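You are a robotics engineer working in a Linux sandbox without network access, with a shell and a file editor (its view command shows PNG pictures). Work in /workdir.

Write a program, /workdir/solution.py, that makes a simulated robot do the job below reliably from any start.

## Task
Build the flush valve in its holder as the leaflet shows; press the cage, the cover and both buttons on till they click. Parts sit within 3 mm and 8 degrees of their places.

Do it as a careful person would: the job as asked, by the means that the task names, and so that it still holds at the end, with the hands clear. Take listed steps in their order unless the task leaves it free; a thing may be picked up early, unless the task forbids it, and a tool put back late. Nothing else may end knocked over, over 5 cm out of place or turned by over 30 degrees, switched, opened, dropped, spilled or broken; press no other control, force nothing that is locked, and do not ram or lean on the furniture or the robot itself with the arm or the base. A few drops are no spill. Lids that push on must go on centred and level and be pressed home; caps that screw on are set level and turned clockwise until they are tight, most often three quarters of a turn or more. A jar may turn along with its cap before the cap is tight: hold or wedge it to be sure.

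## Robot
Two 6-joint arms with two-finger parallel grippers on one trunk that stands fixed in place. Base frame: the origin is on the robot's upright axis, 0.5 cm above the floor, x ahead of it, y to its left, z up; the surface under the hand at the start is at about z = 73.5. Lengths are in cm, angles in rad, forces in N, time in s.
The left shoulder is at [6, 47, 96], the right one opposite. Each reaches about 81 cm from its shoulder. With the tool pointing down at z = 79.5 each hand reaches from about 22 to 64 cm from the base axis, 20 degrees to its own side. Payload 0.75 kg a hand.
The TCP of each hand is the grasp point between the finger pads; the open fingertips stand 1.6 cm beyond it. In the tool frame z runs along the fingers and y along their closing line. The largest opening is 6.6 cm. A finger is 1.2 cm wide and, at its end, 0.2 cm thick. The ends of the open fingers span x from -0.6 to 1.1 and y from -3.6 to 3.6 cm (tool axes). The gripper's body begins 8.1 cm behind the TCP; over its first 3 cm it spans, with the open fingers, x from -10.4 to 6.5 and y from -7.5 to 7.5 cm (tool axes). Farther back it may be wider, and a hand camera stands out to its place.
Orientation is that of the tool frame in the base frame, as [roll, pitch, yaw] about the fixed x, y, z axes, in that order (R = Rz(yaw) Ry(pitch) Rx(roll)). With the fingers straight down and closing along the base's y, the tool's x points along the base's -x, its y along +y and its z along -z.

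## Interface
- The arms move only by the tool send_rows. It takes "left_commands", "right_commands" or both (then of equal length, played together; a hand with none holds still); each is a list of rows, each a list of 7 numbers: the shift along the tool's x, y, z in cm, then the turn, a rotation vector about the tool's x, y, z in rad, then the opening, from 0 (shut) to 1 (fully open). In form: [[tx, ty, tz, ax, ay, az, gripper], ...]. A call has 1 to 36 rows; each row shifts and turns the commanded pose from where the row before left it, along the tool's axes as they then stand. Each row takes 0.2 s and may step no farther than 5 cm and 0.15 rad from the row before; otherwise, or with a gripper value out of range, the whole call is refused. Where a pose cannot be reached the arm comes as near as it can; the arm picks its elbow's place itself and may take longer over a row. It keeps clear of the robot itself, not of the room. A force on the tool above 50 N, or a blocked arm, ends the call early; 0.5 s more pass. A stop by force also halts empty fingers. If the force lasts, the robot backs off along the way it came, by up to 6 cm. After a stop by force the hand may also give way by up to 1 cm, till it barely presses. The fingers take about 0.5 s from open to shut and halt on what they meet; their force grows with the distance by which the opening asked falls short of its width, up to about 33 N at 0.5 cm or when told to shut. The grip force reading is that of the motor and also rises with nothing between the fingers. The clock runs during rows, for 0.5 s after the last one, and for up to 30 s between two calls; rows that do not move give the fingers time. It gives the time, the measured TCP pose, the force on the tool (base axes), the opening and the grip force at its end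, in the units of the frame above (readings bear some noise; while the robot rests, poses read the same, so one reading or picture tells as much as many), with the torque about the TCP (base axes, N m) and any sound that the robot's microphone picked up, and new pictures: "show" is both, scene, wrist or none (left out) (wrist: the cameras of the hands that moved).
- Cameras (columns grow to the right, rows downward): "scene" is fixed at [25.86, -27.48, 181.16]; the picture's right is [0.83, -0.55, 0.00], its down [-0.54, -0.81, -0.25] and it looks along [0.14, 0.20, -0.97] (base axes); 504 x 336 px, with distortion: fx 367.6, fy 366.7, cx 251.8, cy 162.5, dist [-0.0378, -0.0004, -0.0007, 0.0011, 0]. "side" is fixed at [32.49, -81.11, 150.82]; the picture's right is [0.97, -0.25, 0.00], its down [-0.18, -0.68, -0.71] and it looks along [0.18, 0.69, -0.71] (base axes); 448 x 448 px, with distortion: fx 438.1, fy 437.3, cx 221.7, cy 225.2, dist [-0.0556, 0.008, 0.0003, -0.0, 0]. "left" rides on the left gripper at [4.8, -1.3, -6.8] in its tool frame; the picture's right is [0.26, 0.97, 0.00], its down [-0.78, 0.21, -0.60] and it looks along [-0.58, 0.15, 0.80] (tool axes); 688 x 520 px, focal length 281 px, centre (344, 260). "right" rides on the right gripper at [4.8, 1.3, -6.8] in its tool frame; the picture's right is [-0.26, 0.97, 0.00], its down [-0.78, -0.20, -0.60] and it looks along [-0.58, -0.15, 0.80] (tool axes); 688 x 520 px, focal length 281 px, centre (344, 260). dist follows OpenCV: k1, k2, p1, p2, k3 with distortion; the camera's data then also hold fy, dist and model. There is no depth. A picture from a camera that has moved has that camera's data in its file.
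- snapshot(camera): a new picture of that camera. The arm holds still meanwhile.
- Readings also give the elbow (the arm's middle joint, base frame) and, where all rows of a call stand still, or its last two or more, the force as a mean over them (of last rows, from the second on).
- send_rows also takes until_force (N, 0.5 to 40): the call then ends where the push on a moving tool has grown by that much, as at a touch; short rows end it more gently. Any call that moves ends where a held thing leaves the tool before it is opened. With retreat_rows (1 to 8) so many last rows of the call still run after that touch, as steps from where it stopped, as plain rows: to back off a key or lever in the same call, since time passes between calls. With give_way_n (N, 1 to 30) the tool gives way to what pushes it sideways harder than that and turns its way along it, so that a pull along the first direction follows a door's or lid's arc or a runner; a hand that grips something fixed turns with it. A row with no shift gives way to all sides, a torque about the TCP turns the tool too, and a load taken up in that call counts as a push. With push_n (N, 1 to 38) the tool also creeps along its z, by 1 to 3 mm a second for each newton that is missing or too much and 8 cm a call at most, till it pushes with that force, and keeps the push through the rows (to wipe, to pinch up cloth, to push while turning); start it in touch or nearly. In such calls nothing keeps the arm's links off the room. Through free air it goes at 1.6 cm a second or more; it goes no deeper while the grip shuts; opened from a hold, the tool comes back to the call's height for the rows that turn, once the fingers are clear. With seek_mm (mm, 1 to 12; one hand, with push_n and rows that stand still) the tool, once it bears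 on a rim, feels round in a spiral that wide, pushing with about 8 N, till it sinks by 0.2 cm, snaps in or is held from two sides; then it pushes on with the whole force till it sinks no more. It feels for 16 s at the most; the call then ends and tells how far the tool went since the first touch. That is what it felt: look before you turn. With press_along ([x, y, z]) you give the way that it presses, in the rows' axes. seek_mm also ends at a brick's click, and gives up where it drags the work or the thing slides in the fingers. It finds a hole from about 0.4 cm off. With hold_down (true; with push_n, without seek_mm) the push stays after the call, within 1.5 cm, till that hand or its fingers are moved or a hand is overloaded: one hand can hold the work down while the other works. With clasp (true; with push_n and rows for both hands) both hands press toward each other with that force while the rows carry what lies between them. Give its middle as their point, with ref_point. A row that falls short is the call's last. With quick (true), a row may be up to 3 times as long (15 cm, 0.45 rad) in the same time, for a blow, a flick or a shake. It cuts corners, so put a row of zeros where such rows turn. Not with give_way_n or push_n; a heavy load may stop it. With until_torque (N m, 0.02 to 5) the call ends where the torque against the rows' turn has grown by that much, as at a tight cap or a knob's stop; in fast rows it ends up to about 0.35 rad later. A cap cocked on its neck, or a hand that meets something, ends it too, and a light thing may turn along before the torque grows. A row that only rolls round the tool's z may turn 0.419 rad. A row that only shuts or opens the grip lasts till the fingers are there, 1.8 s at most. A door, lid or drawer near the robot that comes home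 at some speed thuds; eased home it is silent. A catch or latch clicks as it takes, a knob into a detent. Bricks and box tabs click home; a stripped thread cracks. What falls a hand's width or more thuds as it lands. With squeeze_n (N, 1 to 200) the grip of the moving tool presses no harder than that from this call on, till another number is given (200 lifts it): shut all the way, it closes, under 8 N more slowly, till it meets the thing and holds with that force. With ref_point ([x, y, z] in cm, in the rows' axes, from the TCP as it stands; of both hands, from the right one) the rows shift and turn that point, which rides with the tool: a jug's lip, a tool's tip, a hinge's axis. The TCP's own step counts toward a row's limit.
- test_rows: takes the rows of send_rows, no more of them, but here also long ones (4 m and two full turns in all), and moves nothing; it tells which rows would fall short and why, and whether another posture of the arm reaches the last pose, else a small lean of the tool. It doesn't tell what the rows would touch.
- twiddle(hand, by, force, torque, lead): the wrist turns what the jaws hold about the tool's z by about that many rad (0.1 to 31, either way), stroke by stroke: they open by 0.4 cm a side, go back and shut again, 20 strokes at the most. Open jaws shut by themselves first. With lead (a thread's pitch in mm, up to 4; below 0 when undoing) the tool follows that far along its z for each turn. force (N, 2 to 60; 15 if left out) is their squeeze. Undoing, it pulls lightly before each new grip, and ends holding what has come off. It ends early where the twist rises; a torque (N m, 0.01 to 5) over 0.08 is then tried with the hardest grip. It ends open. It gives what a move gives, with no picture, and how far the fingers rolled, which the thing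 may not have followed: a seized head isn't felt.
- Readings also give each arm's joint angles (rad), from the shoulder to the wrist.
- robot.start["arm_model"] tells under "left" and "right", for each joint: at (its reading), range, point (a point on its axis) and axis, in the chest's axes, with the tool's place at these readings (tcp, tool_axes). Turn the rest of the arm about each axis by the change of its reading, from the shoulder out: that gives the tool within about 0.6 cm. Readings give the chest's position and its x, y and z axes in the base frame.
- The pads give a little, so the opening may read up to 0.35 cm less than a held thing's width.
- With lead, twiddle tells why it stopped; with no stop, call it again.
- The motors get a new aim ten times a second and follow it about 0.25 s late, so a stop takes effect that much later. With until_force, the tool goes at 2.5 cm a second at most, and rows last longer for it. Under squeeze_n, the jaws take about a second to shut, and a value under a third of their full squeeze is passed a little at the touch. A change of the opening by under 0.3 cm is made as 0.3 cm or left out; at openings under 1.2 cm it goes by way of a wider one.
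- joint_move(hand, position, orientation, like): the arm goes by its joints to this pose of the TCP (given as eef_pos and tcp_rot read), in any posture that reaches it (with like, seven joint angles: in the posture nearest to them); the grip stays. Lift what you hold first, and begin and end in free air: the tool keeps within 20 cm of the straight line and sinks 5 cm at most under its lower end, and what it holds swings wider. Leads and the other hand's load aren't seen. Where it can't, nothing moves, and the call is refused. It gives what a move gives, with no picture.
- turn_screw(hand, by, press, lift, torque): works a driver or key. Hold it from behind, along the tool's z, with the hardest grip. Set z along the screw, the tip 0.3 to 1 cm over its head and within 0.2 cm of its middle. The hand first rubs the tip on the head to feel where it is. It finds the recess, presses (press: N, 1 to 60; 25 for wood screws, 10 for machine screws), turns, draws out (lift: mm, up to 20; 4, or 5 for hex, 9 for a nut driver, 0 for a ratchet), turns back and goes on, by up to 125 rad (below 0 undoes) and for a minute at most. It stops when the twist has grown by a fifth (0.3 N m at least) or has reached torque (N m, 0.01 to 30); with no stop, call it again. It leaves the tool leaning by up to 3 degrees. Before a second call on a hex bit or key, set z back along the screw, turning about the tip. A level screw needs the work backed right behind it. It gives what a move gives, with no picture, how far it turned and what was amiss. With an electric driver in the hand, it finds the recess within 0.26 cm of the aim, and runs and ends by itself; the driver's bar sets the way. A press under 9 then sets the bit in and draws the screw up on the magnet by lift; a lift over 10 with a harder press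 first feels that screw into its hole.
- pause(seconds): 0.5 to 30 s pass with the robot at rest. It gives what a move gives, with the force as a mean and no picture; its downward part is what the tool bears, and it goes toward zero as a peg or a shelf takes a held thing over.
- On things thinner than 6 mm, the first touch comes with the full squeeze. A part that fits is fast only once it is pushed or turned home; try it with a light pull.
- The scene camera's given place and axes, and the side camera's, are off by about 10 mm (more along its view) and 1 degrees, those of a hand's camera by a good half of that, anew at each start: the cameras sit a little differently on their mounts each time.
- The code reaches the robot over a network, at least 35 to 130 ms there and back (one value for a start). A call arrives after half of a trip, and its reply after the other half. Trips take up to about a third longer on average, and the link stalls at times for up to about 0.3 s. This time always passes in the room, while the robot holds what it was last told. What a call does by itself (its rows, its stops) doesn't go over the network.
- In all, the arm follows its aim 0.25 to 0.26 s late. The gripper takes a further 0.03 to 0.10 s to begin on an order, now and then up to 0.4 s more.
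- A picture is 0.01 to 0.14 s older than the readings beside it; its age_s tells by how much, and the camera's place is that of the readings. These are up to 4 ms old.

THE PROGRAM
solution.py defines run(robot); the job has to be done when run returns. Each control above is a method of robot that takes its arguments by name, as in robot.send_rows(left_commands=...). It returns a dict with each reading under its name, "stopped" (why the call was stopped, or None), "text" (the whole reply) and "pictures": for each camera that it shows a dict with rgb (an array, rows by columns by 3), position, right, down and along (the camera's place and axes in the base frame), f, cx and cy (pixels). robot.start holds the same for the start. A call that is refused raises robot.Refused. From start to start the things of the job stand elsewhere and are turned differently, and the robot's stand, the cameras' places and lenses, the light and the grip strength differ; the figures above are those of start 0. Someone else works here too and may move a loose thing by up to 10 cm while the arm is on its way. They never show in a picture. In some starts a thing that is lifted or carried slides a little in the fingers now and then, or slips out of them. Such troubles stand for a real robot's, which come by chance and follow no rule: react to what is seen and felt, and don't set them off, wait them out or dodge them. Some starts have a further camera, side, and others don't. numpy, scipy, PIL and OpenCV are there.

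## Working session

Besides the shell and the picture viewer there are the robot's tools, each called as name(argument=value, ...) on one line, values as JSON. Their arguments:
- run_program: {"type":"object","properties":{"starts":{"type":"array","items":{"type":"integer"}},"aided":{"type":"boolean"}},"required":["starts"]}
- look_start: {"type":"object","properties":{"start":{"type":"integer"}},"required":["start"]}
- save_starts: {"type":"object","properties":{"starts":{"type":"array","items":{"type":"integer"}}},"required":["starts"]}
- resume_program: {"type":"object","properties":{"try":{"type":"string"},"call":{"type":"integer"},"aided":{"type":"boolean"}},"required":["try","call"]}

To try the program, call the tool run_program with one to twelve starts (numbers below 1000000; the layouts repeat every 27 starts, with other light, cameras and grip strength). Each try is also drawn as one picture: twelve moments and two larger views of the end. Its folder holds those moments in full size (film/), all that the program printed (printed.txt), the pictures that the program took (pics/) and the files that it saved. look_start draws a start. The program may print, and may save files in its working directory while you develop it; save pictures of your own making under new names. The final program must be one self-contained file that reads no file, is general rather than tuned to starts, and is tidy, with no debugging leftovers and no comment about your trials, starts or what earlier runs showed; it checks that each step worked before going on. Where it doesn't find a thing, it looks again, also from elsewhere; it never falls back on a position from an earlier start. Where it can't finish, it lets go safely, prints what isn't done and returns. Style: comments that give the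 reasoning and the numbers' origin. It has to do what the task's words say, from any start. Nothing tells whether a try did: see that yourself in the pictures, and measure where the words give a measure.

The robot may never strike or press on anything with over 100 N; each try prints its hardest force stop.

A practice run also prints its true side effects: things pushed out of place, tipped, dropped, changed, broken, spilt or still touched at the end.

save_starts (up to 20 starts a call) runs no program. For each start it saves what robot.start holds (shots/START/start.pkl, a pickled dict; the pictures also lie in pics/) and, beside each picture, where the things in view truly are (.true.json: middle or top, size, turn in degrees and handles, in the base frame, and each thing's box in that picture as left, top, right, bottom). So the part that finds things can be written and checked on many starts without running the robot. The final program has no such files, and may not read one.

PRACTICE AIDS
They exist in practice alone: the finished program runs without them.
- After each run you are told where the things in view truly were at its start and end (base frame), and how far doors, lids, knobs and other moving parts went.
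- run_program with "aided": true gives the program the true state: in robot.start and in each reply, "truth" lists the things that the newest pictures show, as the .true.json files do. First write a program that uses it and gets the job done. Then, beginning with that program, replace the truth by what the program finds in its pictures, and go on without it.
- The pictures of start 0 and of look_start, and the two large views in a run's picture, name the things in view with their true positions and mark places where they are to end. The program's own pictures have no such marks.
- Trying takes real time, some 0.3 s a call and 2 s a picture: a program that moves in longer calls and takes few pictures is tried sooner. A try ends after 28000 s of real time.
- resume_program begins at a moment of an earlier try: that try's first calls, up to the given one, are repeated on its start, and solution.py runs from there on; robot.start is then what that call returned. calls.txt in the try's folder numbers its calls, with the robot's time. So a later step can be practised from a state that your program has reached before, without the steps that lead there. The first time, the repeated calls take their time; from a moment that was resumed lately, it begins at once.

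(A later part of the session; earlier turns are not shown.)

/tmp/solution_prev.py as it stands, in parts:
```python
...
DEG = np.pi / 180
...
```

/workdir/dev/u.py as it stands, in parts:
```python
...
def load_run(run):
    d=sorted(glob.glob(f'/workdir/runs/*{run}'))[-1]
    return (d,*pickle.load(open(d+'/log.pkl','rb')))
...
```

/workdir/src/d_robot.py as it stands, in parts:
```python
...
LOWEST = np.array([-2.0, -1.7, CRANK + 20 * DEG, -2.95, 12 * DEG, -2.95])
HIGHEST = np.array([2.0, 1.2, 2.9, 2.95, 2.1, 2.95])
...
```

```bash
cd /workdir && cat src/l_job.py
```

```text
from k_fit import *  #DEV


# ---------------------------------------------------------------------------
# The job: fetch, fit, check; after a setback, look afresh and go on.
# ---------------------------------------------------------------------------
class Lost(Exception):
    """The job can't go on."""


class Job:
    def __init__(self, robot):
        self.robot, self.world = robot, World()
        self.planner = Planner(self.world)
        self.arms = {}
        for side in SHOULDER:
            self.arms[side] = Arm(robot, self.planner, self.arms, side)
        self.scout = Scout(self.world, self.planner, self.arms)
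        self.clicked, self.fitted = set(), set()
        self.penalties = collections.defaultdict(lambda: np.zeros((len(SHOULDER), *TILTS.shape)))

    def sits_right(self, part):
        """The task allows 3 mm and 8 degrees; a little of that is kept for the measurement."""
        if self.world.parent[part.name] != part.carrier or part.clicks and part.name not in self.clicked:
            return False
        error = misfit(self.world, part)
        return length(error[:3]) < 0.27 and length(error[3:]) < 7 * DEG

    def shun(self, part, move):
        """Makes a grip that failed, and those like it, dearer for the next plan."""
        unlike = np.hypot(wrap(AZIMUTHS - AZIMUTHS[move.grip]) / 2, wrap(TILTS - TILTS[move.grip])) / (12 * DEG)
        self.penalties[part.name][list(SHOULDER).index(move.side)] += np.exp(-unlike ** 2)

    def approach(self, part):
        """Plans a grip and brings the open hand before the part, until a close look agrees with the plan."""
        world, planner = self.world, self.planner
        for _ in range(6):
            if not self.scout.find({part.name}):
                raise Lost("it is nowhere to be seen")
            move = planner.next_move(part, place_of(world, part), self.penalties[part.name])
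            if move is None:
                for arm, T in self.scout.closer(world.pose(part.name)[:3, 3], 20):
                    arm.move_to(T)
                    arm.look(search=True).confirm(part)
                raise Setback("no grip reaches it")
            arm, before = self.arms[move.side], world.pose(part.name)
            arm.opening = planner.opening(part.half_widths[move.grip]) / WIDEST
            arm.move_to(backed_off(before @ planner.grips(part)[move.grip], 1.2))
            arm.look(search=True).confirm(part)
            change = offset(before, part.turned_like(world.pose(part.name), before))
            if part.name not in world.missing and length(change * (1, 1, 1, 5, 5, 5)) < 1.2:
                return arm, move
            note("moved", part.name in world.missing, change)  #DEV
        raise Setback("it doesn't show clearly")

    def pick(self, arm, part, grip):
        world = self.world
        hold, width = self.planner.grips(part)[grip], 2 * part.half_widths[grip] * world.scale
        start = world.pose(part.name)

        def target():
            tool = part.turned_like(world.pose(part.name), start) @ hold
            return raised(tool, max(0.15 - lowest(tool, hand_shapes(arm.gap)[0].corners).min(), 0))

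        arm.slide(backed_off(target(), 0.45), 1.5)
        arm.settle(backed_off(target(), 0.4), within=0.2)
        arm.slide(target(), 0.6)
        arm.look()
        if part.name in world.missing or length(offset(arm.pose, target())[:3]) > 1:
            arm.slide(backed_off(arm.pose), 1.2)
            raise Setback("it isn't between the fingers")
        arm.settle(target(), within=0.12)
        # Rubber is held lightly, so that it stays round; 200 lifts the limit.
        arm.shut(10 if part.rubber else 200)
        note("gap", arm.gap, "expected", width, arm.reply[arm.side + "_gripper_force"])  #DEV
        # The pads give by up to 3.5 mm. A box that is taken askew turns toward the pads.
        if not (1.0 if part.askew[grip] else width - 0.5) < arm.gap < width + 0.3:
            arm.set_gap(width + 1.8)
            arm.slide(backed_off(arm.pose), 1.2)
            world.missing.add(part.name)
            raise Setback("the fingers missed it")
        # Closing has brought it to the middle between the pads, and square to them.
        held = inverse(arm.pose) @ part.turned_like(world.pose(part.name), start)
        point = apply(held @ hold, PAD)
        across = held[:3, :3] @ hold[:3, 1] if part.boxy else unit((0, 1, 0) - held[1, 2] * held[:3, 2])
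        held = frame((0, -point[1], 0)) @ about(point, swing(across, (0, 1, 0))) @ held
        world.put(part.name, held, np.zeros((6, 6)), arm.side)
        arm.clicked = part.name in self.clicked

    def set_down(self, arm, part, T=None):
        """Puts a held part on the table, at the pose T or wherever it is left most upright."""
        world = self.world
        T = self.planner.refuge(arm.side, part) if T is None else T
        if T is None:
            raise Setback("there is no room to put it down")
        arm.move_to(raised(T, 4) @ inverse(world.value[part.name]))
        arm.check_hold(0.1, 2 * DEG)
        tool = part.turned_like(T, world.pose(part.name)) @ inverse(world.value[part.name])
        arm.slide(raised(tool, 0.7))
        arm.settle(raised(tool, 0.5), within=0.2)
        arm.slide(raised(tool, -0.1), 0.3, push=1)
        arm.let_go(None)
        if min(length(rest[2] - R[2]) for rest in part.rests for R in T[:3, :3] @ rot_z(part.spins)) > 0.15:
            # It was let go leaning, and has tipped onto one face or another.
            return self.write_off(part.name)
        T = part.resting(T[:3, :3], apply(T, part.shape.middle * world.scale), world.scale)
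        world.put(part.name, T, resting_spread(part, T, 0.4, 6 * DEG))

    def write_off(self, name):
        self.world.hand_over(name, None)
        self.world.missing.add(name)
        self.clicked.discard(name)

    def spot_on_valve(self, part):
        """Looks for a part that was let go over its place; it may have slid down, tipped or fallen off."""
        world, name = self.world, part.name
        last, entry = world.value[name], part.entries[0] * world.scale
        T = inverse(world.pose(part.carrier)) @ part.turned_like(place_of(world, part), world.pose(name))
        doubt = spread((0.08, 0.08, 0.2), (2 * DEG, 2 * DEG, 3 * DEG))
        world.put(name, last, doubt, part.carrier)
        jostle(world)
        sights = [arm.look() for arm in self.arms.values()]
        slid = [last, *(T @ frame(np.outer(np.arange(0, entry + 0.4, 0.4), UP)))]
        tipped = [T @ frame(entry * UP, turn(rot_z(azimuth * DEG)[0] * tilt * DEG))
                  for tilt in (12, 24, 36) for azimuth in range(0, 360, 30)]
        merit = max(sight.fits[name].merit for sight in sights)
        for poses, doubt in ((slid, 4 * doubt), (tipped, spread(0.5, 7 * DEG))):
            if merit < 0.6:
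                fits = [[sight.guess(name, P, doubt, sight.solids({name}), part.carrier) for sight in sights] for P in poses]
                merits = np.array([[fit.merit for fit in pair] for pair in fits])
                note("choose", merits.max(1) * 10)  #DEV
                # Most likely it has stayed where it was.
                merits[0] += 0.1 * (poses is slid)
                k, best = np.unravel_index(merits.argmax(), merits.shape)
                if merits[k, best] > merit:
                    merit = merits[k, best]
                    world.put(name, poses[k] @ nudge(fits[k][best].step), doubt, part.carrier)
                    for sight in (sights[best], sights[1 - best]):
                        sight.follow(name)
        note("placed", np.array([s.fits[name].merit * 10 for s in sights]), misfit(world, part) / np.repeat([.1, DEG], 3))  #DEV
        if merit < 0.5:
            self.write_off(name)

    def advance(self, part):
        """Takes a part once, and fits it or sets it down for a better grip."""
        world = self.world
        arm, move = self.approach(part)
        error = misfit(world, part)
        threaded = length(error[:2]) < 1.5 and not world.loose(part.name)
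        try:
            self.pick(arm, part, move.grip)
        except Setback:
            self.shun(part, move)
            raise
        if not threaded:
            arm.slide(raised(arm.pose, 3.5))
        arm.check_hold(0.12, 3 * DEG)
        if not move.final:
            return self.set_down(arm, part, move.end)
        try:
            Fitting(arm, part, move.grip).run(move.end, threaded)
        finally:
            if arm.clicked:
                self.clicked.add(part.name)
        arm.let_go(part.carrier)
        self.spot_on_valve(part)

    def recover(self):
        """Empties both hands: what is on its way in stays there, anything else goes back on the table."""
        world = self.world
        for arm in self.arms.values():
            if arm.held:
                part = PARTS[arm.held]
                error = misfit(world, part)
                over_place = length(error[:2]) < 1.5
                if arm.gripping and not (over_place and error[2] < part.entries[0] * world.scale - part.bite + 0.15):
                    with contextlib.suppress(Blocked):
                        arm.slide(raised(arm.pose, 2))
                    self.set_down(arm, part)
                elif over_place:
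                    arm.let_go(part.carrier)
                    self.spot_on_valve(part)
                else:
                    arm.let_go(None)
                    self.write_off(part.name)

    def complete(self, part):
        """Works on one part until it sits right; tells whether it does."""
        self.fitted.discard(part.name)
        note("==", part.name)  #DEV
        for tries_left in range(9, -1, -1):
            try:
                self.recover()
                if self.sits_right(part):
                    self.fitted.add(part.name)
                    return True
                if tries_left:
                    self.advance(part)
            except Lost as reason:
                print(f"{part.name}: {reason}")
                return False
            except Exception as setback:    # Whatever the trouble, a fresh look is the way on.
                print(f"{part.name}: {setback}")
                if not isinstance(setback, Setback): note(traceback.format_exc())  #DEV
                note("SETBACK", part.name, setback)  #DEV
        return False

    def inspect(self, parts):
        """A last look from either side at parts that are still in the open and may have been nudged."""
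        world, sights = self.world, []
        for part in parts:
            world.loosen(part.name, spread(0.05, DEG))
        for arm in self.arms.values():
            post = self.planner.vantage(arm.side, world.pose("cover")[:3, 3], BESIDE_FINGERS, (20, 24), (30, 20, 40))
            if post is not None:
                arm.opening = 1.0
                arm.move_to(post, margin=4)
                sights.append(arm.look())
        for name in (part.name for part in parts):
            fits = [sight.fits[name] for sight in sights if sight.fits[name].amount > 40]
            note("inspect", name, np.array([fit.merit * 10 for fit in fits]), misfit(world, PARTS[name]) / np.repeat([.1, DEG], 3))  #DEV
            if fits and max(fit.support for fit in fits) < 0.3:
                self.write_off(name)

    def build(self, steps):
        self.scout.survey(self.robot.start)
        self.scout.find(set(PARTS))
        if "holder" in self.world.missing:
            raise Lost("the holder is nowhere to be seen")
        if all(self.complete(part) for part in steps):
            # The funnel and the buttons are the only parts that nothing holds down.
            self.inspect(steps[-3:])
            for part in steps[-3:]:
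                self.complete(part)

    def finish(self):
        """Puts down whatever is held and draws both hands back; one may first have to make room for another."""
        steps = [self.recover] + [arm.park for arm in self.arms.values()]
        for _ in range(3):
            done = 0
            for step in steps:
                    step()
                    done += 1
            if done == len(steps):
                return


def run(robot):
    job, steps = Job(robot), list(PARTS.values())[1:]
    try:
        job.build(steps)
    except (Lost, Setback) as reason:
        print(f"Stopped: {reason}")
    finally:
        job.finish()
    left = [part.name for part in steps if part.name not in job.fitted]
    print("Not fitted: " + ", ".join(left) if left else "The valve is built.")
```

run_program(starts=[108,109,110,111,112,113], aided=true)

```text
start 108: the program ran to its end; ended at 795 s after 553 calls; force stops 0; side effects: none; picture: runs/021_start108/film.png
truly, at the start (base frame, cm): tank gasket middle [37.9, 27.3, 74.0], turned -77.0 degrees; valve seat middle [33.5, -11.0, 79.5], turned -29.0 degrees; valve seal middle [21.2, 15.6, 74.1], turned -152.0 degrees; lift tube middle [48.9, 18.6, 77.3], turned -138.0 degrees; green float middle [43.7, 4.5, 74.5], turned -172.0 degrees; blue float middle [61.9, 26.2, 74.9], turned -7.0 degrees; overflow pipe middle [66.4, -23.4, 79.7], turned -99.0 degrees; overflow funnel middle [39.2, -47.0, 74.9], turned 74.0 degrees; valve cage middle [49.4, -49.3, 76.1], turned -70.0 degrees; top cover middle [45.5, -27.5, 74.7], turned -150.0 degrees; big button middle [46.3, -39.6, 74.2], turned -172.0 degrees; small button middle [40.7, -20.0, 74.2], turned 1.0 degrees
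truly, at the end (base frame, cm): tank gasket middle [49.3, -7.7, 77.5], turned 141.0 degrees; valve seat middle [49.4, -9.7, 81.7], turned -86.0 degrees; valve seal middle [49.2, -7.7, 81.2], turned -21.0 degrees; lift tube middle [48.9, 18.6, 77.3], turned -138.0 degrees; green float middle [43.8, 0.2, 74.5], turned -150.0 degrees; blue float middle [61.9, 26.2, 74.9], turned -7.0 degrees; overflow pipe middle [66.4, -23.4, 79.7], turned -99.0 degrees; overflow funnel middle [39.2, -47.0, 74.9], turned 74.0 degrees; valve cage middle [49.4, -49.3, 76.1], turned -70.0 degrees; top cover middle [45.5, -27.5, 74.7], turned -150.0 degrees; big button middle [46.3, -39.6, 74.2], turned -172.0 degrees; small button middle [40.7, -20.0, 74.2], turned 1.0 degrees
gasket: dropped on purpose
seat: dropped on purpose
seal: the right arm can't reach there
seal: the right arm can't reach there
seal: the right arm can't reach there
seal: the right arm can't reach there
seal: the right arm can't reach there
seal: the right arm can't reach there
seal: the right arm can't reach there
seal: the right arm can't reach there
Not fitted: seal, tube, green float, blue float, cage, pipe, cover, funnel, big button, small button
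553 sim 795.40 real 1343.36 pictures 177

start 109: the program ran to its end; ended at 1615 s after 1096 calls; force stops 0; side effects: none; picture: runs/021_start109/film.png
truly, at the start (base frame, cm): tank gasket middle [31.3, 3.4, 74.2], turned 46.0 degrees; valve seat middle [43.9, 18.5, 79.5], turned -127.0 degrees; valve seal middle [35.4, 40.4, 74.3], turned -32.0 degrees; lift tube middle [54.9, 20.1, 77.3], turned -83.0 degrees; green float middle [32.7, -7.8, 74.7], turned 17.0 degrees; blue float middle [47.7, 31.8, 75.1], turned -3.0 degrees; overflow pipe middle [44.4, -26.9, 79.7], turned -77.0 degrees; overflow funnel middle [48.5, -19.3, 75.1], turned 148.0 degrees; valve cage middle [56.7, -0.9, 76.3], turned 2.0 degrees; top cover middle [62.3, -13.5, 74.9], turned -71.0 degrees; big button middle [52.6, -40.2, 74.4], turned -23.0 degrees; small button middle [56.3, -28.0, 74.4], turned -168.0 degrees; valve leaflet middle [81.7, 7.6, 86.3], turned -85.0 degrees
truly, at the end (base frame, cm): tank gasket middle [47.7, -0.3, 77.5], turned 142.0 degrees; valve seat middle [47.8, -2.2, 81.6], turned -88.0 degrees; valve seal middle [47.7, -0.3, 79.6], turned -124.0 degrees; lift tube middle [47.7, -0.3, 83.1], turned -173.0 degrees; green float middle [47.7, -0.3, 81.6], turned 36.0 degrees; blue float middle [47.7, -0.3, 84.0], turned -142.0 degrees; overflow pipe middle [47.9, -5.3, 84.4], turned -64.0 degrees; overflow funnel middle [47.9, -5.3, 90.6], turned 85.0 degrees; valve cage middle [47.7, -0.3, 83.0], turned -42.0 degrees; top cover middle [47.8, -2.3, 87.9], turned -88.0 degrees; big button middle [47.7, 0.7, 89.0], turned 93.0 degrees; small button middle [56.3, -28.0, 74.4], turned -168.0 degrees
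gasket: dropped on purpose
seat: dropped on purpose
cage: dropped on purpose
big button: dropped on purpose
Not fitted: big button, small button
1096 sim 1615.30 real 4553.85 pictures 319

start 110: the program ran to its end; ended at 1275 s after 878 calls; force stops 0; side effects: none; picture: runs/021_start110/film.png
truly, at the start (base frame, cm): tank gasket middle [31.3, -4.9, 74.1], turned 113.0 degrees; valve seat middle [34.1, 13.8, 79.3], turned -169.0 degrees; valve seal middle [57.3, -4.7, 74.2], turned -164.0 degrees; lift tube middle [44.3, 4.8, 77.2], turned 63.0 degrees; green float middle [39.0, -10.7, 74.6], turned 158.0 degrees; blue float middle [55.4, 5.5, 75.0], turned -127.0 degrees; overflow pipe middle [48.6, -30.4, 79.5], turned -84.0 degrees; overflow funnel middle [55.1, -27.7, 75.0], turned 38.0 degrees; valve cage middle [58.0, -39.7, 76.1], turned 155.0 degrees; top cover middle [52.8, -17.7, 74.8], turned 104.0 degrees; big button middle [65.2, -48.2, 74.3], turned 107.0 degrees; small button middle [34.4, -35.0, 74.3], turned 62.0 degrees
truly, at the end (base frame, cm): tank gasket middle [49.1, -4.4, 77.4], turned -161.0 degrees; valve seat middle [49.0, -6.4, 81.4], turned -93.0 degrees; valve seal middle [49.1, -4.5, 79.5], turned -171.0 degrees; lift tube middle [49.1, -4.6, 82.9], turned -54.0 degrees; green float middle [49.1, -4.6, 81.5], turned 156.0 degrees; blue float middle [49.1, -4.5, 83.8], turned -54.0 degrees; overflow pipe middle [48.8, -9.5, 84.5], turned -149.0 degrees; overflow funnel middle [48.8, -9.4, 90.6], turned 0.0 degrees; valve cage middle [49.1, -4.5, 82.8], turned -47.0 degrees; top cover middle [49.0, -6.5, 87.7], turned -93.0 degrees; big button middle [49.2, -3.6, 88.8], turned -92.0 degrees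; small button middle [49.0, -5.8, 88.8], turned 86.0 degrees
seal: the right arm can't reach there
seal: the right arm can't reach there
seal: the fingers missed it
seal: the fingers missed it
blue float: dropped on purpose
pipe: dropped on purpose
cover: dropped on purpose
small button: dropped on purpose
The valve is built.
878 sim 1275.20 real 2373.97 pictures 286

start 111: the program ran to its end; ended at 1270 s after 865 calls; force stops 0; side effects: none; picture: runs/021_start111/film.png
truly, at the start (base frame, cm): tank gasket middle [58.5, 19.2, 74.5], turned -105.0 degrees; valve seat middle [35.0, 3.9, 79.7], turned 108.0 degrees; valve seal middle [55.6, -9.9, 74.6], turned -169.0 degrees; lift tube middle [50.6, 32.3, 77.6], turned 90.0 degrees; green float middle [56.8, 45.1, 75.0], turned -175.0 degrees; blue float middle [47.8, 46.5, 75.4], turned 110.0 degrees; overflow pipe middle [45.7, -10.8, 79.9], turned -65.0 degrees; overflow funnel middle [34.5, -22.3, 75.4], turned -174.0 degrees; valve cage middle [62.7, 3.3, 76.5], turned -167.0 degrees; top cover middle [60.7, -34.8, 75.1], turned 111.0 degrees; big button middle [40.6, -7.5, 74.7], turned -137.0 degrees; small button middle [64.3, -5.0, 74.7], turned -6.0 degrees
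truly, at the end (base frame, cm): tank gasket middle [53.7, 7.5, 77.8], turned -164.0 degrees; valve seat middle [53.5, 5.5, 81.8], turned -97.0 degrees; valve seal middle [53.6, 7.4, 79.9], turned 132.0 degrees; lift tube middle [53.7, 7.4, 83.3], turned -2.0 degrees; green float middle [53.7, 7.3, 81.9], turned 46.0 degrees; blue float middle [53.6, 7.4, 84.2], turned 113.0 degrees; overflow pipe middle [53.1, 2.5, 84.6], turned -109.0 degrees; overflow funnel middle [53.0, 2.6, 90.6], turned 20.0 degrees; valve cage middle [53.7, 7.4, 83.1], turned -141.0 degrees; top cover middle [53.4, 5.4, 88.0], turned -97.0 degrees; big button middle [53.8, 8.3, 89.1], turned -98.0 degrees; small button middle [53.5, 6.2, 89.1], turned -98.0 degrees
seal: the left arm can't reach there
blue float: dropped on purpose
funnel: dropped on purpose
big button: dropped on purpose
big button: it doesn't show clearly
small button: dropped on purpose
The valve is built.
865 sim 1269.80 real 2283.37 pictures 295

start 112: the program ran to its end; ended at 1336 s after 1003 calls; force stops 0; side effects: none; picture: runs/021_start112/film.png
truly, at the start (base frame, cm): tank gasket middle [27.1, 19.8, 75.4], turned -39.0 degrees; valve seat middle [39.3, 16.4, 80.8], turned 123.0 degrees; valve seal middle [51.6, 43.1, 75.5], turned -26.0 degrees; lift tube middle [63.7, 21.6, 78.6], turned 36.0 degrees; green float middle [56.5, 22.4, 75.9], turned 2.0 degrees; blue float middle [33.6, 1.1, 76.3], turned 25.0 degrees; overflow pipe middle [47.9, -25.2, 81.0], turned -63.0 degrees; overflow funnel middle [54.0, -49.7, 76.3], turned 11.0 degrees; valve cage middle [55.6, -18.0, 77.5], turned -80.0 degrees; top cover middle [35.2, -9.2, 76.1], turned 25.0 degrees; big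 button middle [45.7, -13.3, 75.6], turned -136.0 degrees; small button middle [35.8, -19.5, 75.6], turned 151.0 degrees
truly, at the end (base frame, cm): tank gasket middle [47.3, -1.0, 78.8], turned 21.0 degrees; valve seat middle [48.7, -2.3, 82.9], turned -43.0 degrees; valve seal middle [47.3, -1.0, 80.9], turned 56.0 degrees; lift tube middle [47.3, -1.0, 84.4], turned -93.0 degrees; green float middle [47.3, -1.0, 83.0], turned -92.0 degrees; blue float middle [47.3, -1.0, 85.3], turned -5.0 degrees; overflow pipe middle [47.2, -5.6, 85.3], turned 58.0 degrees; overflow funnel middle [54.0, -49.7, 76.3], turned 11.0 degrees; valve cage middle [47.3, -1.0, 84.3], turned 134.0 degrees; top cover middle [35.2, -9.2, 76.1], turned 25.0 degrees; big button middle [45.7, -13.3, 75.6], turned -136.0 degrees; small button middle [35.5, -19.3, 75.6], turned 152.0 degrees
seat: dropped on purpose
seat: it has turned too far in the fingers
seat: the left arm can't reach there
seat: it has turned too far in the fingers
seat: it has turned too far in the fingers
seat: it has turned too far in the fingers
blue float: dropped on purpose
Not fitted: pipe, cover, funnel, big button, small button
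1003 sim 1335.80 real 1885.71 pictures 318

start 113: the program ran to its end; ended at 998 s after 673 calls; force stops 0; side effects: none; picture: runs/021_start113/film.png
truly, at the start (base frame, cm): tank gasket middle [56.8, 21.6, 74.7], turned 14.0 degrees; valve seat middle [32.3, 39.0, 80.1], turned 69.0 degrees; valve seal middle [55.7, 52.3, 74.8], turned 98.0 degrees; lift tube middle [50.4, 30.4, 77.9], turned 2.0 degrees; green float middle [57.5, 6.6, 75.2], turned -32.0 degrees; blue float middle [39.9, 24.8, 75.6], turned -47.0 degrees; overflow pipe middle [66.3, -11.6, 80.2], turned -102.0 degrees; overflow funnel middle [49.7, -32.9, 75.6], turned -31.0 degrees; valve cage middle [48.9, -14.2, 76.8], turned 20.0 degrees; top cover middle [25.1, -0.9, 75.4], turned -21.0 degrees; big button middle [45.8, -3.5, 74.9], turned -134.0 degrees; small button middle [63.7, -3.6, 74.9], turned 124.0 degrees
truly, at the end (base frame, cm): tank gasket middle [47.2, 9.4, 78.1], turned -38.0 degrees; valve seat middle [47.5, 7.5, 82.2], turned -84.0 degrees; valve seal middle [47.3, 9.5, 80.2], turned 68.0 degrees; lift tube middle [47.3, 9.5, 83.7], turned 128.0 degrees; green float middle [47.2, 9.5, 82.2], turned 96.0 degrees; blue float middle [47.3, 9.5, 84.6], turned -60.0 degrees; overflow pipe middle [47.8, 4.3, 85.1], turned -13.0 degrees; overflow funnel middle [47.8, 4.4, 91.3], turned -156.0 degrees; valve cage middle [47.3, 9.4, 83.6], turned -129.0 degrees; top cover middle [47.5, 7.4, 88.6], turned -85.0 degrees; big button middle [47.2, 10.4, 89.8], turned 95.0 degrees; small button middle [47.4, 8.2, 89.8], turned -85.0 degrees
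tube: dropped on purpose
blue float: dropped on purpose
cage: dropped on purpose
funnel: dropped on purpose
funnel: the right arm can't reach there
The valve is built.
673 sim 998.30 real 1648.93 pictures 234
```

```bash
cd /workdir && cat dev/lg; grep -n "== seal" runs/021_start108/log.txt; W=130 dev/lg 021_start108 240 400 '#[0-9]+ |settle|aim' | cut -c1-130 | head -90
```

```text
#!/bin/bash
# lg RUN FROM TO [exclude regex]
awk -v a=$2 -v b=$3 '$1>=a && $1<=b' $(ls -d /workdir/runs/*$1 | tail -1)/log.txt | grep -Ev "${4:-zzzz}" | cut -c1-${W:-150}
142:142 == seal
240 sink 24 [-0.6 0.7 50.9 -0.4 1.7 0. ] [-1.7, 0.0, 24.7] 1.76
241 sink 24 [-0.6 0.8 47. -0.1 1.8 0. ] [-2.1, 1.0, 23.9] 1.76
242 sink 23 [-1. 0.7 40.3 -0.2 2. 0. ] [-1.4, -0.8, 25.5] 1.76
243 sink 23 [-1.1 0.7 34.5 -0.7 2.1 0. ] [-1.3, 1.0, 25.8] 1.76
244 sink 24 [-0.9 0.6 32.9 -0.8 2.2 0. ] [-2.2, 0.1, 22.5] 1.76
245 sink 28 [-1. 0.9 32.7 -0.6 2.7 0. ] [0.9, 3.4, 22.1] 1.76
248 error [-1. 1. 32.4 -0.5 2.3 0. ] [-0.8 1.4 32.2 -0.8 3.7 0. ]
249 sink 0 [-0.1 0.4 32.2 -0.6 2.3 0. ] [-7.8, -4.1, 4.0] 1.76
249 SETBACK seal the right arm can't reach there
253 placed [8.8 5.1] [-1.7 0.9 31.6 -0.1 3.2 0. ]
253 plan seal right tilt 80 stops 0 costs 1.64 3.16
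260 gap 1.82 expected 1.80 9.10
264 error [-0.2 -0.2 32. -0.1 2.6 0. ] [-0.2 0.1 32.1 0. 2.7 -0. ]
265 sink 0 [-0.2 -0.3 32.9 0.5 -0. 0. ] [-5.7, -1.9, 3.3] 1.82
266 sink 5 [0.1 0.3 32.2 0.4 0.3 -0. ] [-4.2, -1.7, 7.3] 1.82
267 sink 5 [0.2 0.4 30.8 0.5 0.2 -0. ] [-2.9, -0.9, 8.6] 1.82
268 sink 5 [0.1 0.4 29.6 0.4 0.2 -0. ] [-3.9, -2.4, 9.2] 1.82
269 sink 6 [0.1 0.4 29.6 0.2 0.2 -0. ] [-4.2, -1.5, 9.6] 1.82
270 sink 10 [0.2 0.6 29.7 0.4 0.1 -0. ] [-0.3, 0.6, 13.2] 1.82
271 sink 14 [0.1 0.6 29.6 0.3 0. -0. ] [1.1, 2.6, 15.8] 1.82
272 sink 18 [0.1 0.7 29.6 0.3 0.3 -0. ] [1.7, 1.6, 18.4] 1.82
273 sink 20 [0.1 0.7 29.3 0.2 0.7 -0. ] [-0.5, 2.1, 20.8] 1.82
276 error [0.1 1.1 29.1 0.2 0.6 -0. ] [-1. 1.7 31.2 0.4 2.2 -0. ]
277 sink 0 [-0.9 0.2 31.3 0.4 1.4 -0. ] [-5.4, -3.6, 3.2] 1.82
278 sink 4 [-1.1 0.3 31.5 0.5 1.4 -0. ] [0.4, -2.3, 7.4] 1.82
279 sink 8 [-1.1 0.3 31.5 0.6 1.7 -0. ] [-2.2, -1.1, 11.6] 1.82
280 sink 12 [-1.1 0.4 31.4 0.7 1.7 -0. ] [-2.1, -3.6, 15.2] 1.82
281 sink 16 [-1.1 0.5 31.5 0.5 1.8 -0. ] [1.4, -0.3, 17.8] 1.82
282 sink 20 [-1.1 0.6 31.4 0.5 1.8 -0. ] [1.4, 1.5, 21.7] 1.82
283 sink 24 [-1.1 0.7 31.2 0.4 1.9 -0. ] [2.2, 0.9, 25.0] 1.82
284 sink 28 [-1.1 0.6 29.4 0.5 2.2 -0. ] [2.7, 2.8, 26.5] 1.82
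285 sink 27 [-1.2 0.6 27.1 0.6 2.3 -0. ] [1.5, 1.3, 26.9] 1.82
286 sink 28 [-0.9 1. 22.1 0.7 2.5 -0. ] [0.7, 1.5, 27.6] 1.82
287 sink 27 [-1.2 0.8 16.3 0.3 2.5 -0. ] [0.6, -1.9, 30.8] 1.82
288 sink 28 [-1.3 0.9 16.3 0.5 2.2 -0. ] [-3.8, -2.3, 35.1] 1.82
291 error [-1.2 0.6 16.1 1.1 1.5 -0. ] [-1.3 0.9 16.2 1.3 2.3 -0. ]
292 sink 0 [-0.8 0.9 17.3 0.8 1.8 -0. ] [-8.6, -8.0, 8.4] 1.82
293 sink 5 [-0.5 0.8 17.5 0.8 1.8 -0. ] [-3.1, -2.5, 12.1] 1.82
294 sink 9 [-0.5 1.1 17.1 1. 2.1 -0. ] [-6.2, -2.8, 14.4] 1.82
295 sink 13 [-0.5 1.3 16.9 1.4 2.3 -0. ] [-5.1, -3.3, 19.4] 1.82
296 sink 16 [-0.2 1.5 16.9 1.4 2.2 -0. ] [-4.7, -3.6, 22.4] 1.86
297 sink 20 [-0.1 1.8 17. 1.5 2.1 -0. ] [-6.8, -2.5, 26.6] 1.89
298 sink 24 [-0.1 1.8 16.9 1.5 2.4 -0. ] [-7.8, -4.5, 30.7] 1.86
299 sink 28 [-0.3 1.8 16.8 1.4 2.7 -0. ] [-1.7, 0.6, 28.1] 1.82
300 sink 32 [-0.2 1.8 16.7 1.1 3.4 -0. ] [1.6, -0.1, 28.0] 1.82
301 sink 36 [-0.3 2. 16.1 0.9 4.3 -0. ] [2.5, 4.0, 25.2] 1.82
302 sink 36 [-0.4 2.1 15.9 1. 5.1 -0. ] [0.9, 3.4, 23.0] 1.82
305 error [-0.2 1.7 15.4 1.2 4.6 -0. ] [-1.2 2. 15.7 1.4 5.5 -0.1]
305 SETBACK seal the right arm can't reach there
309 placed [8.8 4.6] [-1.4 1.2 15.7 0.2 3.9 -0. ]
309 plan seal right tilt 80 stops 0 costs 1.67 3.16
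316 gap 1.79 expected 1.80 8.20
320 error [-1.1 0.7 16. -0.3 3.3 0. ] [-0.9 1.4 16. 0.3 4.3 -0. ]
321 sink 0 [-0.6 0.2 15.7 0.4 0.5 -0. ] [-7.7, -4.4, 5.2] 1.82
322 sink 4 [-0.4 0.4 15.6 0.4 0.8 -0. ] [-3.2, -2.2, 8.3] 1.82
323 sink 8 [-0.4 0.4 15.1 0.9 0.9 -0. ] [-7.1, -4.6, 14.6] 1.82
324 sink 11 [-0.4 0.8 15.3 0.8 0.4 -0. ] [-5.4, -4.4, 19.0] 1.82
325 sink 16 [-0.3 0.9 14.8 0.8 1.2 -0. ] [-3.8, -1.4, 23.3] 1.82
326 sink 19 [-0.2 1. 14.7 0.9 1.2 -0. ] [-3.1, -2.7, 25.2] 1.82
327 sink 20 [-0.1 1.1 14.7 0.9 1.2 -0. ] [-4.9, -3.2, 27.4] 1.86
330 error [-0.2 0.8 14.8 0.9 1. -0. ] [-1. 1.7 15.6 1. 2.3 -0. ]
331 sink 0 [-0.8 0.5 16.8 0.3 1.5 -0. ] [-7.7, -5.7, 7.5] 1.82
332 sink 5 [-0.5 0.4 16.7 0.4 1.8 -0. ] [-7.7, -4.8, 11.5] 1.82
333 sink 9 [-0.1 0.7 16. 1. 2.2 -0. ] [-5.6, -4.6, 16.4] 1.82
334 sink 9 [0. 1. 16.3 0.9 1.8 -0. ] [-6.6, -3.9, 16.7] 1.82
335 sink 13 [0.1 1.1 16.5 0.7 1.8 -0. ] [-5.8, -2.2, 20.2] 1.82
336 sink 17 [0.2 1.3 15.9 1.1 2.2 -0. ] [-2.8, -1.8, 25.5] 1.82
337 sink 21 [0.4 1.3 15.7 1.2 2.3 -0. ] [-7.1, -3.1, 27.6] 1.89
338 sink 25 [0.6 1.8 15.4 1.2 2.7 -0. ] [-0.3, 2.1, 27.6] 1.92
339 sink 28 [0.1 1.7 15.2 1.1 3.2 -0. ] [-4.7, 1.8, 25.9] 1.82
342 error [-0.1 1.4 15.4 1. 2.9 -0. ] [-0.8 2. 15.9 1.9 3.5 -0.1]
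343 sink 0 [-1.2 1. 17.7 1.2 2.1 -0. ] [-10.3, -5.1, 8.7] 1.82
344 sink 5 [-0.9 1.1 17.3 1.7 2.2 -0. ] [-7.3, -4.5, 11.3] 1.82
345 sink 9 [-0.6 1.2 17. 1.9 2.4 -0. ] [-5.9, -3.3, 14.8] 1.82
345 SETBACK seal the right arm can't reach there
349 placed [8.7 5. ] [-0.7 1.1 15.8 1.6 2.4 -0. ]
349 plan seal right tilt 80 stops 0 costs 1.63 3.14
356 gap 1.79 expected 1.80 9.10
360 error [-0.4 0.5 16.1 0.7 1.9 -0. ] [-0.4 1.2 16. 2.4 2.9 -0.1]
361 sink 0 [0.4 -0.1 16.1 1.3 0.9 -0. ] [-5.9, -3.1, 4.2] 1.79
362 sink 4 [0.4 0.1 15.1 1.4 0.9 -0. ] [-5.5, -1.7, 8.7] 1.79
363 sink 5 [0.4 0.2 14.6 1.9 1. -0. ] [-6.5, -1.6, 9.6] 1.79
364 sink 8 [0.3 0.4 14.8 1.7 0.7 -0. ] [-5.6, -3.8, 14.9] 1.79
365 sink 12 [0.6 0.7 14.9 1.8 0.6 -0. ] [-3.3, -2.6, 19.1] 1.79
366 sink 16 [0.8 0.9 14.6 1.7 1.1 -0. ] [-2.8, 0.0, 22.7] 1.79
367 sink 20 [1. 1.1 14.3 1.9 1.2 -0. ] [-5.2, -0.6, 24.1] 1.79
368 sink 20 [1. 1.1 14.3 1.9 1.2 -0. ] [-5.7, -1.0, 25.7] 1.79
371 error [0.7 0.8 14.3 1.9 1.1 -0. ] [0.2 1.9 15.5 1.8 1.6 -0. ]
372 sink 0 [-0.3 1.7 16.7 1.5 1.3 -0. ] [-9.0, -6.9, 8.0] 1.82
373 sink 5 [-0.2 1.6 16.9 1.4 1.2 -0. ] [-7.9, -6.1, 11.8] 1.79
```

```bash
cd /workdir && cat > /tmp/t.py <<'E'
from u import *
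S,C=load_run('021_start108')
for n,k,kw,r in C:
    if k=='send_rows' and n in (236,244,245,284,287,288,292,296,297,298,299,300,301,302): print(n,r['right_joint angles'],r['right_eef_pos'],np.round(np.array(r['right_tcp_rot'])*57.3),r['right_force'], r['right_elbow'])
print([ (s['n'],s['call'],s['camera'][0]) for s in S if 285<s['call']<310])
print(C[301][3]['text'][:300])
E
dev/py /tmp/t.py; W=130 dev/lg 021_start108 142 240 '#[0-9]+ |settle|aim|sink' | head -30; python3 - <<'E'
import pickle,glob
s=pickle.load(open(glob.glob('/workdir/shots/*/start.pkl')[0],'rb'))
print([j['range'] for j in s['arm_model']['right']['joints']] if 'joints' in s['arm_model']['right'] else s['arm_model']['right'])
E
```

```text
142 placed [7.8 7.6] [1. 0.7 0.8 0.4 -0.2 0.3]
142 == seal
142 plan seal left tilt 45 stops 0 costs 1.96 4.75
148 gap 1.54 expected 1.80 7.80
150 in hand change [-0.6 -0.3 -1.7 -0.1 1.3 -0. ] 1.38
151 travel room 1.28 1.28 2.50
154 error [-3.7 -2.7 121.5 -0.4 1.7 0. ] [-3.5 -2.8 119.6 -0.8 1.1 0. ]
159 error [1. -0.6 91.9 -0.1 -0.2 -0. ] [1.3 -0.5 92.8 -0.4 -0.4 -0. ]
168 error [-0.4 -0.1 81.6 -0.8 0.6 0. ] [-0.2 -0. 82.3 -1.1 1. 0. ]
176 in hand change [-1. -0.7 0.5 -1.9 2.2 0. ] 1.38
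177 error [-0.7 -0.7 78.4 -0.7 0.6 0. ] [-0.7 -0.8 79.3 -2.4 2.6 0.1]
181 placed [8.9 8.4] [-0.4 -0.6 79.1 -1.7 2.5 0. ]
181 plan seal right tilt 80 stops 0 costs 1.55 3.22
188 gap 1.79 expected 1.80 8.60
192 error [-1. -0.1 79. -0.7 1.4 0. ] [-0.8 -0.3 79.3 -0.6 1.6 0. ]
206 error [-0.2 0. 52.6 0.8 -1.6 0. ] [0.5 -0. 52.9 0.9 -1.4 0. ]
206 SETBACK seal the right arm can't reach there
210 placed [8.8 6.5] [-0.2 0.4 53.3 0.1 -0.5 0. ]
210 plan seal right tilt 80 stops 0 costs 1.60 3.16
219 gap 1.76 expected 1.80 8.70
223 error [-0.3 -0.2 53.1 0.2 -0.3 0. ] [0.1 -0. 53. 0.2 0.1 -0. ]
232 in hand change [-0.3 0.2 1.9 -0.1 0.7 0. ] 1.76
233 error [-0.4 0.2 50.3 -0.3 1. 0. ] [-0.4 0.7 52.2 -0.5 2. 0. ]
{'at': [1.05784, 0.30788, 0.0, 1.10095, 0.00105, 1.7579, 1.05296], 'range': [[-3.05433, 3.05433], [-1.81514, 1.22173], [0.0, 0.0], [0.03491, 3.10669], [-3.05433, 3.05433], [-1.8326, 2.19911], [-3.05433, 3.05433]], 'point': [[6.0, -47.0, -4.8], [6.0, -47.0, 0.0], [6.0, -47.0, 0.0], [13.25, -34.13, 26.79], [22.93, -16.94, 30.01], [27.77, -8.34, 31.62], [27.64, -8.56, 21.15]], 'axis': [[0.0, 0.0, 1.0], [-0.8713, 0.4907, 0.0], [0.0, 0.0, 0.0], [-0.8713, 0.4907, 0.0], [0.4843, 0.8599, 0.1613], [-0.8714, 0.4906, 0.0011], [-0.0133, -0.0213, -0.9997]], 'slides': [False, False, False, False, False, False, False], 'tcp': [27.52, -8.76, 11.66], 'tool_axes': [[-0.9999, -0.0041, 0.0126], [-0.0044, 0.9998, -0.0212], [-0.0125, -0.0213, -0.9997]]}Traceback (most recent call last):
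  File "/tmp/t.py", line 2, in <module>
    S,C=load_run('021_start108')
    ^^^
ValueError: too many values to unpack (expected 2)
```

```bash
cd /workdir && cat dev/u.py dev/ed.py; cat dev/py
```

```text
import sys; sys.path[:0]=['/workdir/dev','/workdir/src']
import json,os,time,glob,pickle
from mont import *
from h_plan import *
np.set_printoptions(precision=2,suppress=True,linewidth=170)
NAMES={'tank gasket':'gasket','valve seat':'seat','valve seal':'seal','lift tube':'tube','green float':'green float','blue float':'blue float','overflow pipe':'pipe','overflow funnel':'funnel','valve cage':'cage','top cover':'cover','big button':'big button','small button':'small button'}
def tool(r,h): return frame(r[h+'_eef_pos'],Rotation.from_euler('xyz',r[h+'_tcp_rot']).as_matrix())
def feed(w,r):
    for h in SHOULDER: w.read_arm(h,joints_for(inverse(SHOULDER[h])@tool(r,h)),r[h+'_finger_gap'])
def fresh(r):
    w=World();feed(w,r)
    for h in SHOULDER: w.put(h+' camera',inverse(tool(r,h))@Picture(r['pictures'][h]).given,spread((.35,.35,.7),.4*DEG),h)
    return w
def truths(s):
    tr={}
    for f in glob.glob(f'/workdir/shots/{s}/pics/*.true.json'):
        j=json.load(open(f))
        for t in (j if isinstance(j,list) else j['things']): tr[NAMES.get(t['name'],t['name'])]=t
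    return tr
def overlay(rgb,Ps,S=400,pad=15,box=None):
    P=np.concatenate(Ps if box is None else box); lo=P.min(0)-pad;hi=P.max(0)+pad;c=(lo+hi)/2;k=S/(hi-lo).max()
    A=np.array([[k,0,S/2-k*c[0]],[0,k,S/2-k*c[1]]])
    im=cv2.warpAffine((255*(rgb/255)**0.7).astype(np.uint8),A,(S,S),flags=cv2.INTER_CUBIC)
    for P,col in zip(Ps,[(255,255,0),(0,255,255),(255,0,255),(0,255,0),(255,128,0)]*9):
        for p in P@A[:,:2].T+A[:,2]: cv2.circle(im,tuple((p*16).astype(int)),12,col,-1,cv2.LINE_AA,4)
    return im
def picture_of(d,s): return Picture(dict(rgb=cv2.imread(f"{d}/s{s['n']:03d}.jpg")[:,:,::-1],f=s['f'],cx=s['centre'][0],cy=s['centre'][1],position=(0,0,0),right=(1,0,0),down=(0,1,0),along=(0,0,1)))
def true_world(w,tr):
    tr={NAMES.get(k,k):t for k,t in tr.items()}
    k=(tr['pipe']['size'][2]+tr['seat']['size'][2]+tr['cage']['size'][2])/(12.08+11.67+9.06)
    z=np.mean([t['centre'][2]-t['size'][2]/2 for n,t in tr.items() if n in PARTS and n!='cage'])
    w.put('scale',np.array([k]),np.eye(1)*.002**2);w.put('robot',frame(-z*UP),spread((0,0,.02),0))
    for n,t in tr.items():
        if n in PARTS and n!='cage':
            T=PARTS[n].resting(rot_z(t['yaw']*DEG),np.array(t['centre']),k);w.put(n,T,resting_spread(PARTS[n],T,.03,.3*DEG));w.missing.discard(n)

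def load_run(run):
    d=sorted(glob.glob(f'/workdir/runs/*{run}'))[-1]
    return (d,*pickle.load(open(d+'/log.pkl','rb')))
def world_of(s,after=True):
    import copy
    w=World();w.__dict__.update(copy.deepcopy(s['before']))
    if after: w.__dict__.update(copy.deepcopy(s['after']))
    return w
def planner_of(S,n=-1):
    w0=world_of(S[29]);pl=Planner(world_of(S[n]));pl.table=[w0.pose(k)[:2,3] for k in w0.things+list(SHOULDER)]
    return pl
import glob
def rep(mod,*pairs):
    f=glob.glob(f'/workdir/src/{mod}*.py')[0] if '/' not in mod else mod
    s=open(f).read()
    for a,b in zip(pairs[::2],pairs[1::2]):
        assert s.count(a)==1,(s.count(a),a)
        s=s.replace(a,b)
    open(f,'w').write(s)
def between(mod,a,b,new):
    f=glob.glob(f'/workdir/src/{mod}*.py')[0];s=open(f).read()
    assert s.count(a)==1,(s.count(a),a)
    i=s.index(a);j=s.index(b,i+len(a)) if b else len(s)
    open(f,'w').write(s[:i]+new+s[j:])
#!/bin/bash
cd /workdir; PYTHONPATH=/workdir/dev:/workdir/src:$PYTHONPATH exec python3 "$@"
```

```bash
cd /workdir && cat > /tmp/t.py <<'E'
from u import *
d,S,C=load_run('021_start108')
for n,k,kw,r in C:
    if k=='send_rows' and n in (236,244,245,284,287,288,292,296,297,298,299,300,301,302): print(n,np.array(r['right_joint angles'])[[0,1,3,4,5,6]]/DEG,r['right_eef_pos'],r['right_force'], r['right_elbow'][2])
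print([ (s['n'],s['call'],s['camera'][0]) for s in S if 285<s['call']<310])
print(LOWEST/DEG,HIGHEST/DEG)
E
dev/py /tmp/t.py
```

```text
236 [  22.52   62.28   58.1    78.32   86.   -114.02] [48.82, -8.18, 85.32] [-3.7, -3.4, 13.3] 104.69
244 [  22.52   67.61   50.42   75.69   89.21 -112.3 ] [48.9, -8.27, 83.36] [-2.2, 0.1, 22.5] 101.9
245 [  22.57   67.78   49.79   75.11   89.38 -111.78] [48.9, -8.28, 83.34] [0.9, 3.4, 22.1] 101.79
284 [  22.8    60.79   66.     81.99   79.93 -119.69] [48.47, -7.98, 83.16] [2.7, 2.8, 26.5] 105.4
287 [  22.8    63.2    63.83   81.3    80.62 -120.21] [48.48, -8.02, 81.86] [0.6, -1.9, 30.8] 104.2
288 [  22.8    63.6    62.91   81.02   81.19 -119.58] [48.5, -8.04, 81.85] [-3.8, -2.3, 35.1] 104.02
292 [  22.57   64.97   60.68   81.47   83.02 -118.72] [48.58, -7.99, 81.91] [-8.6, -8.0, 8.4] 103.31
296 [  22.69   66.12   57.98   79.7    84.28 -116.6 ] [48.56, -7.99, 81.85] [-4.7, -3.6, 22.4] 102.7
297 [  22.69   66.52   57.12   79.3    84.91 -116.08] [48.55, -8.0, 81.85] [-6.8, -2.5, 26.6] 102.51
298 [  22.69   67.09   55.81   78.61   85.6  -115.39] [48.57, -8.01, 81.83] [-7.8, -4.5, 30.7] 102.19
299 [  22.69   67.09   55.58   78.32   85.6  -115.51] [48.58, -8.02, 81.82] [-1.7, 0.6, 28.1] 102.19
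300 [  22.8    67.09   55.12   77.58   85.6  -115.62] [48.58, -8.01, 81.81] [1.6, -0.1, 28.0] 102.19
301 [  22.92   67.21   54.32   76.6    85.77 -115.39] [48.57, -8.03, 81.76] [2.5, 4.0, 25.2] 102.1
302 [  22.92   67.38   53.4    75.52   86.   -114.88] [48.59, -8.04, 81.74] [0.9, 3.4, 23.0] 101.99
[(112, 290, 'r'), (113, 291, 'l'), (114, 304, 'r'), (115, 305, 'l'), (116, 308, 'l'), (117, 309, 'r')]
[-114.59  -97.4    31.23 -169.02   12.   -169.02] [114.59  68.75 166.16 169.02 120.32 169.02]
```

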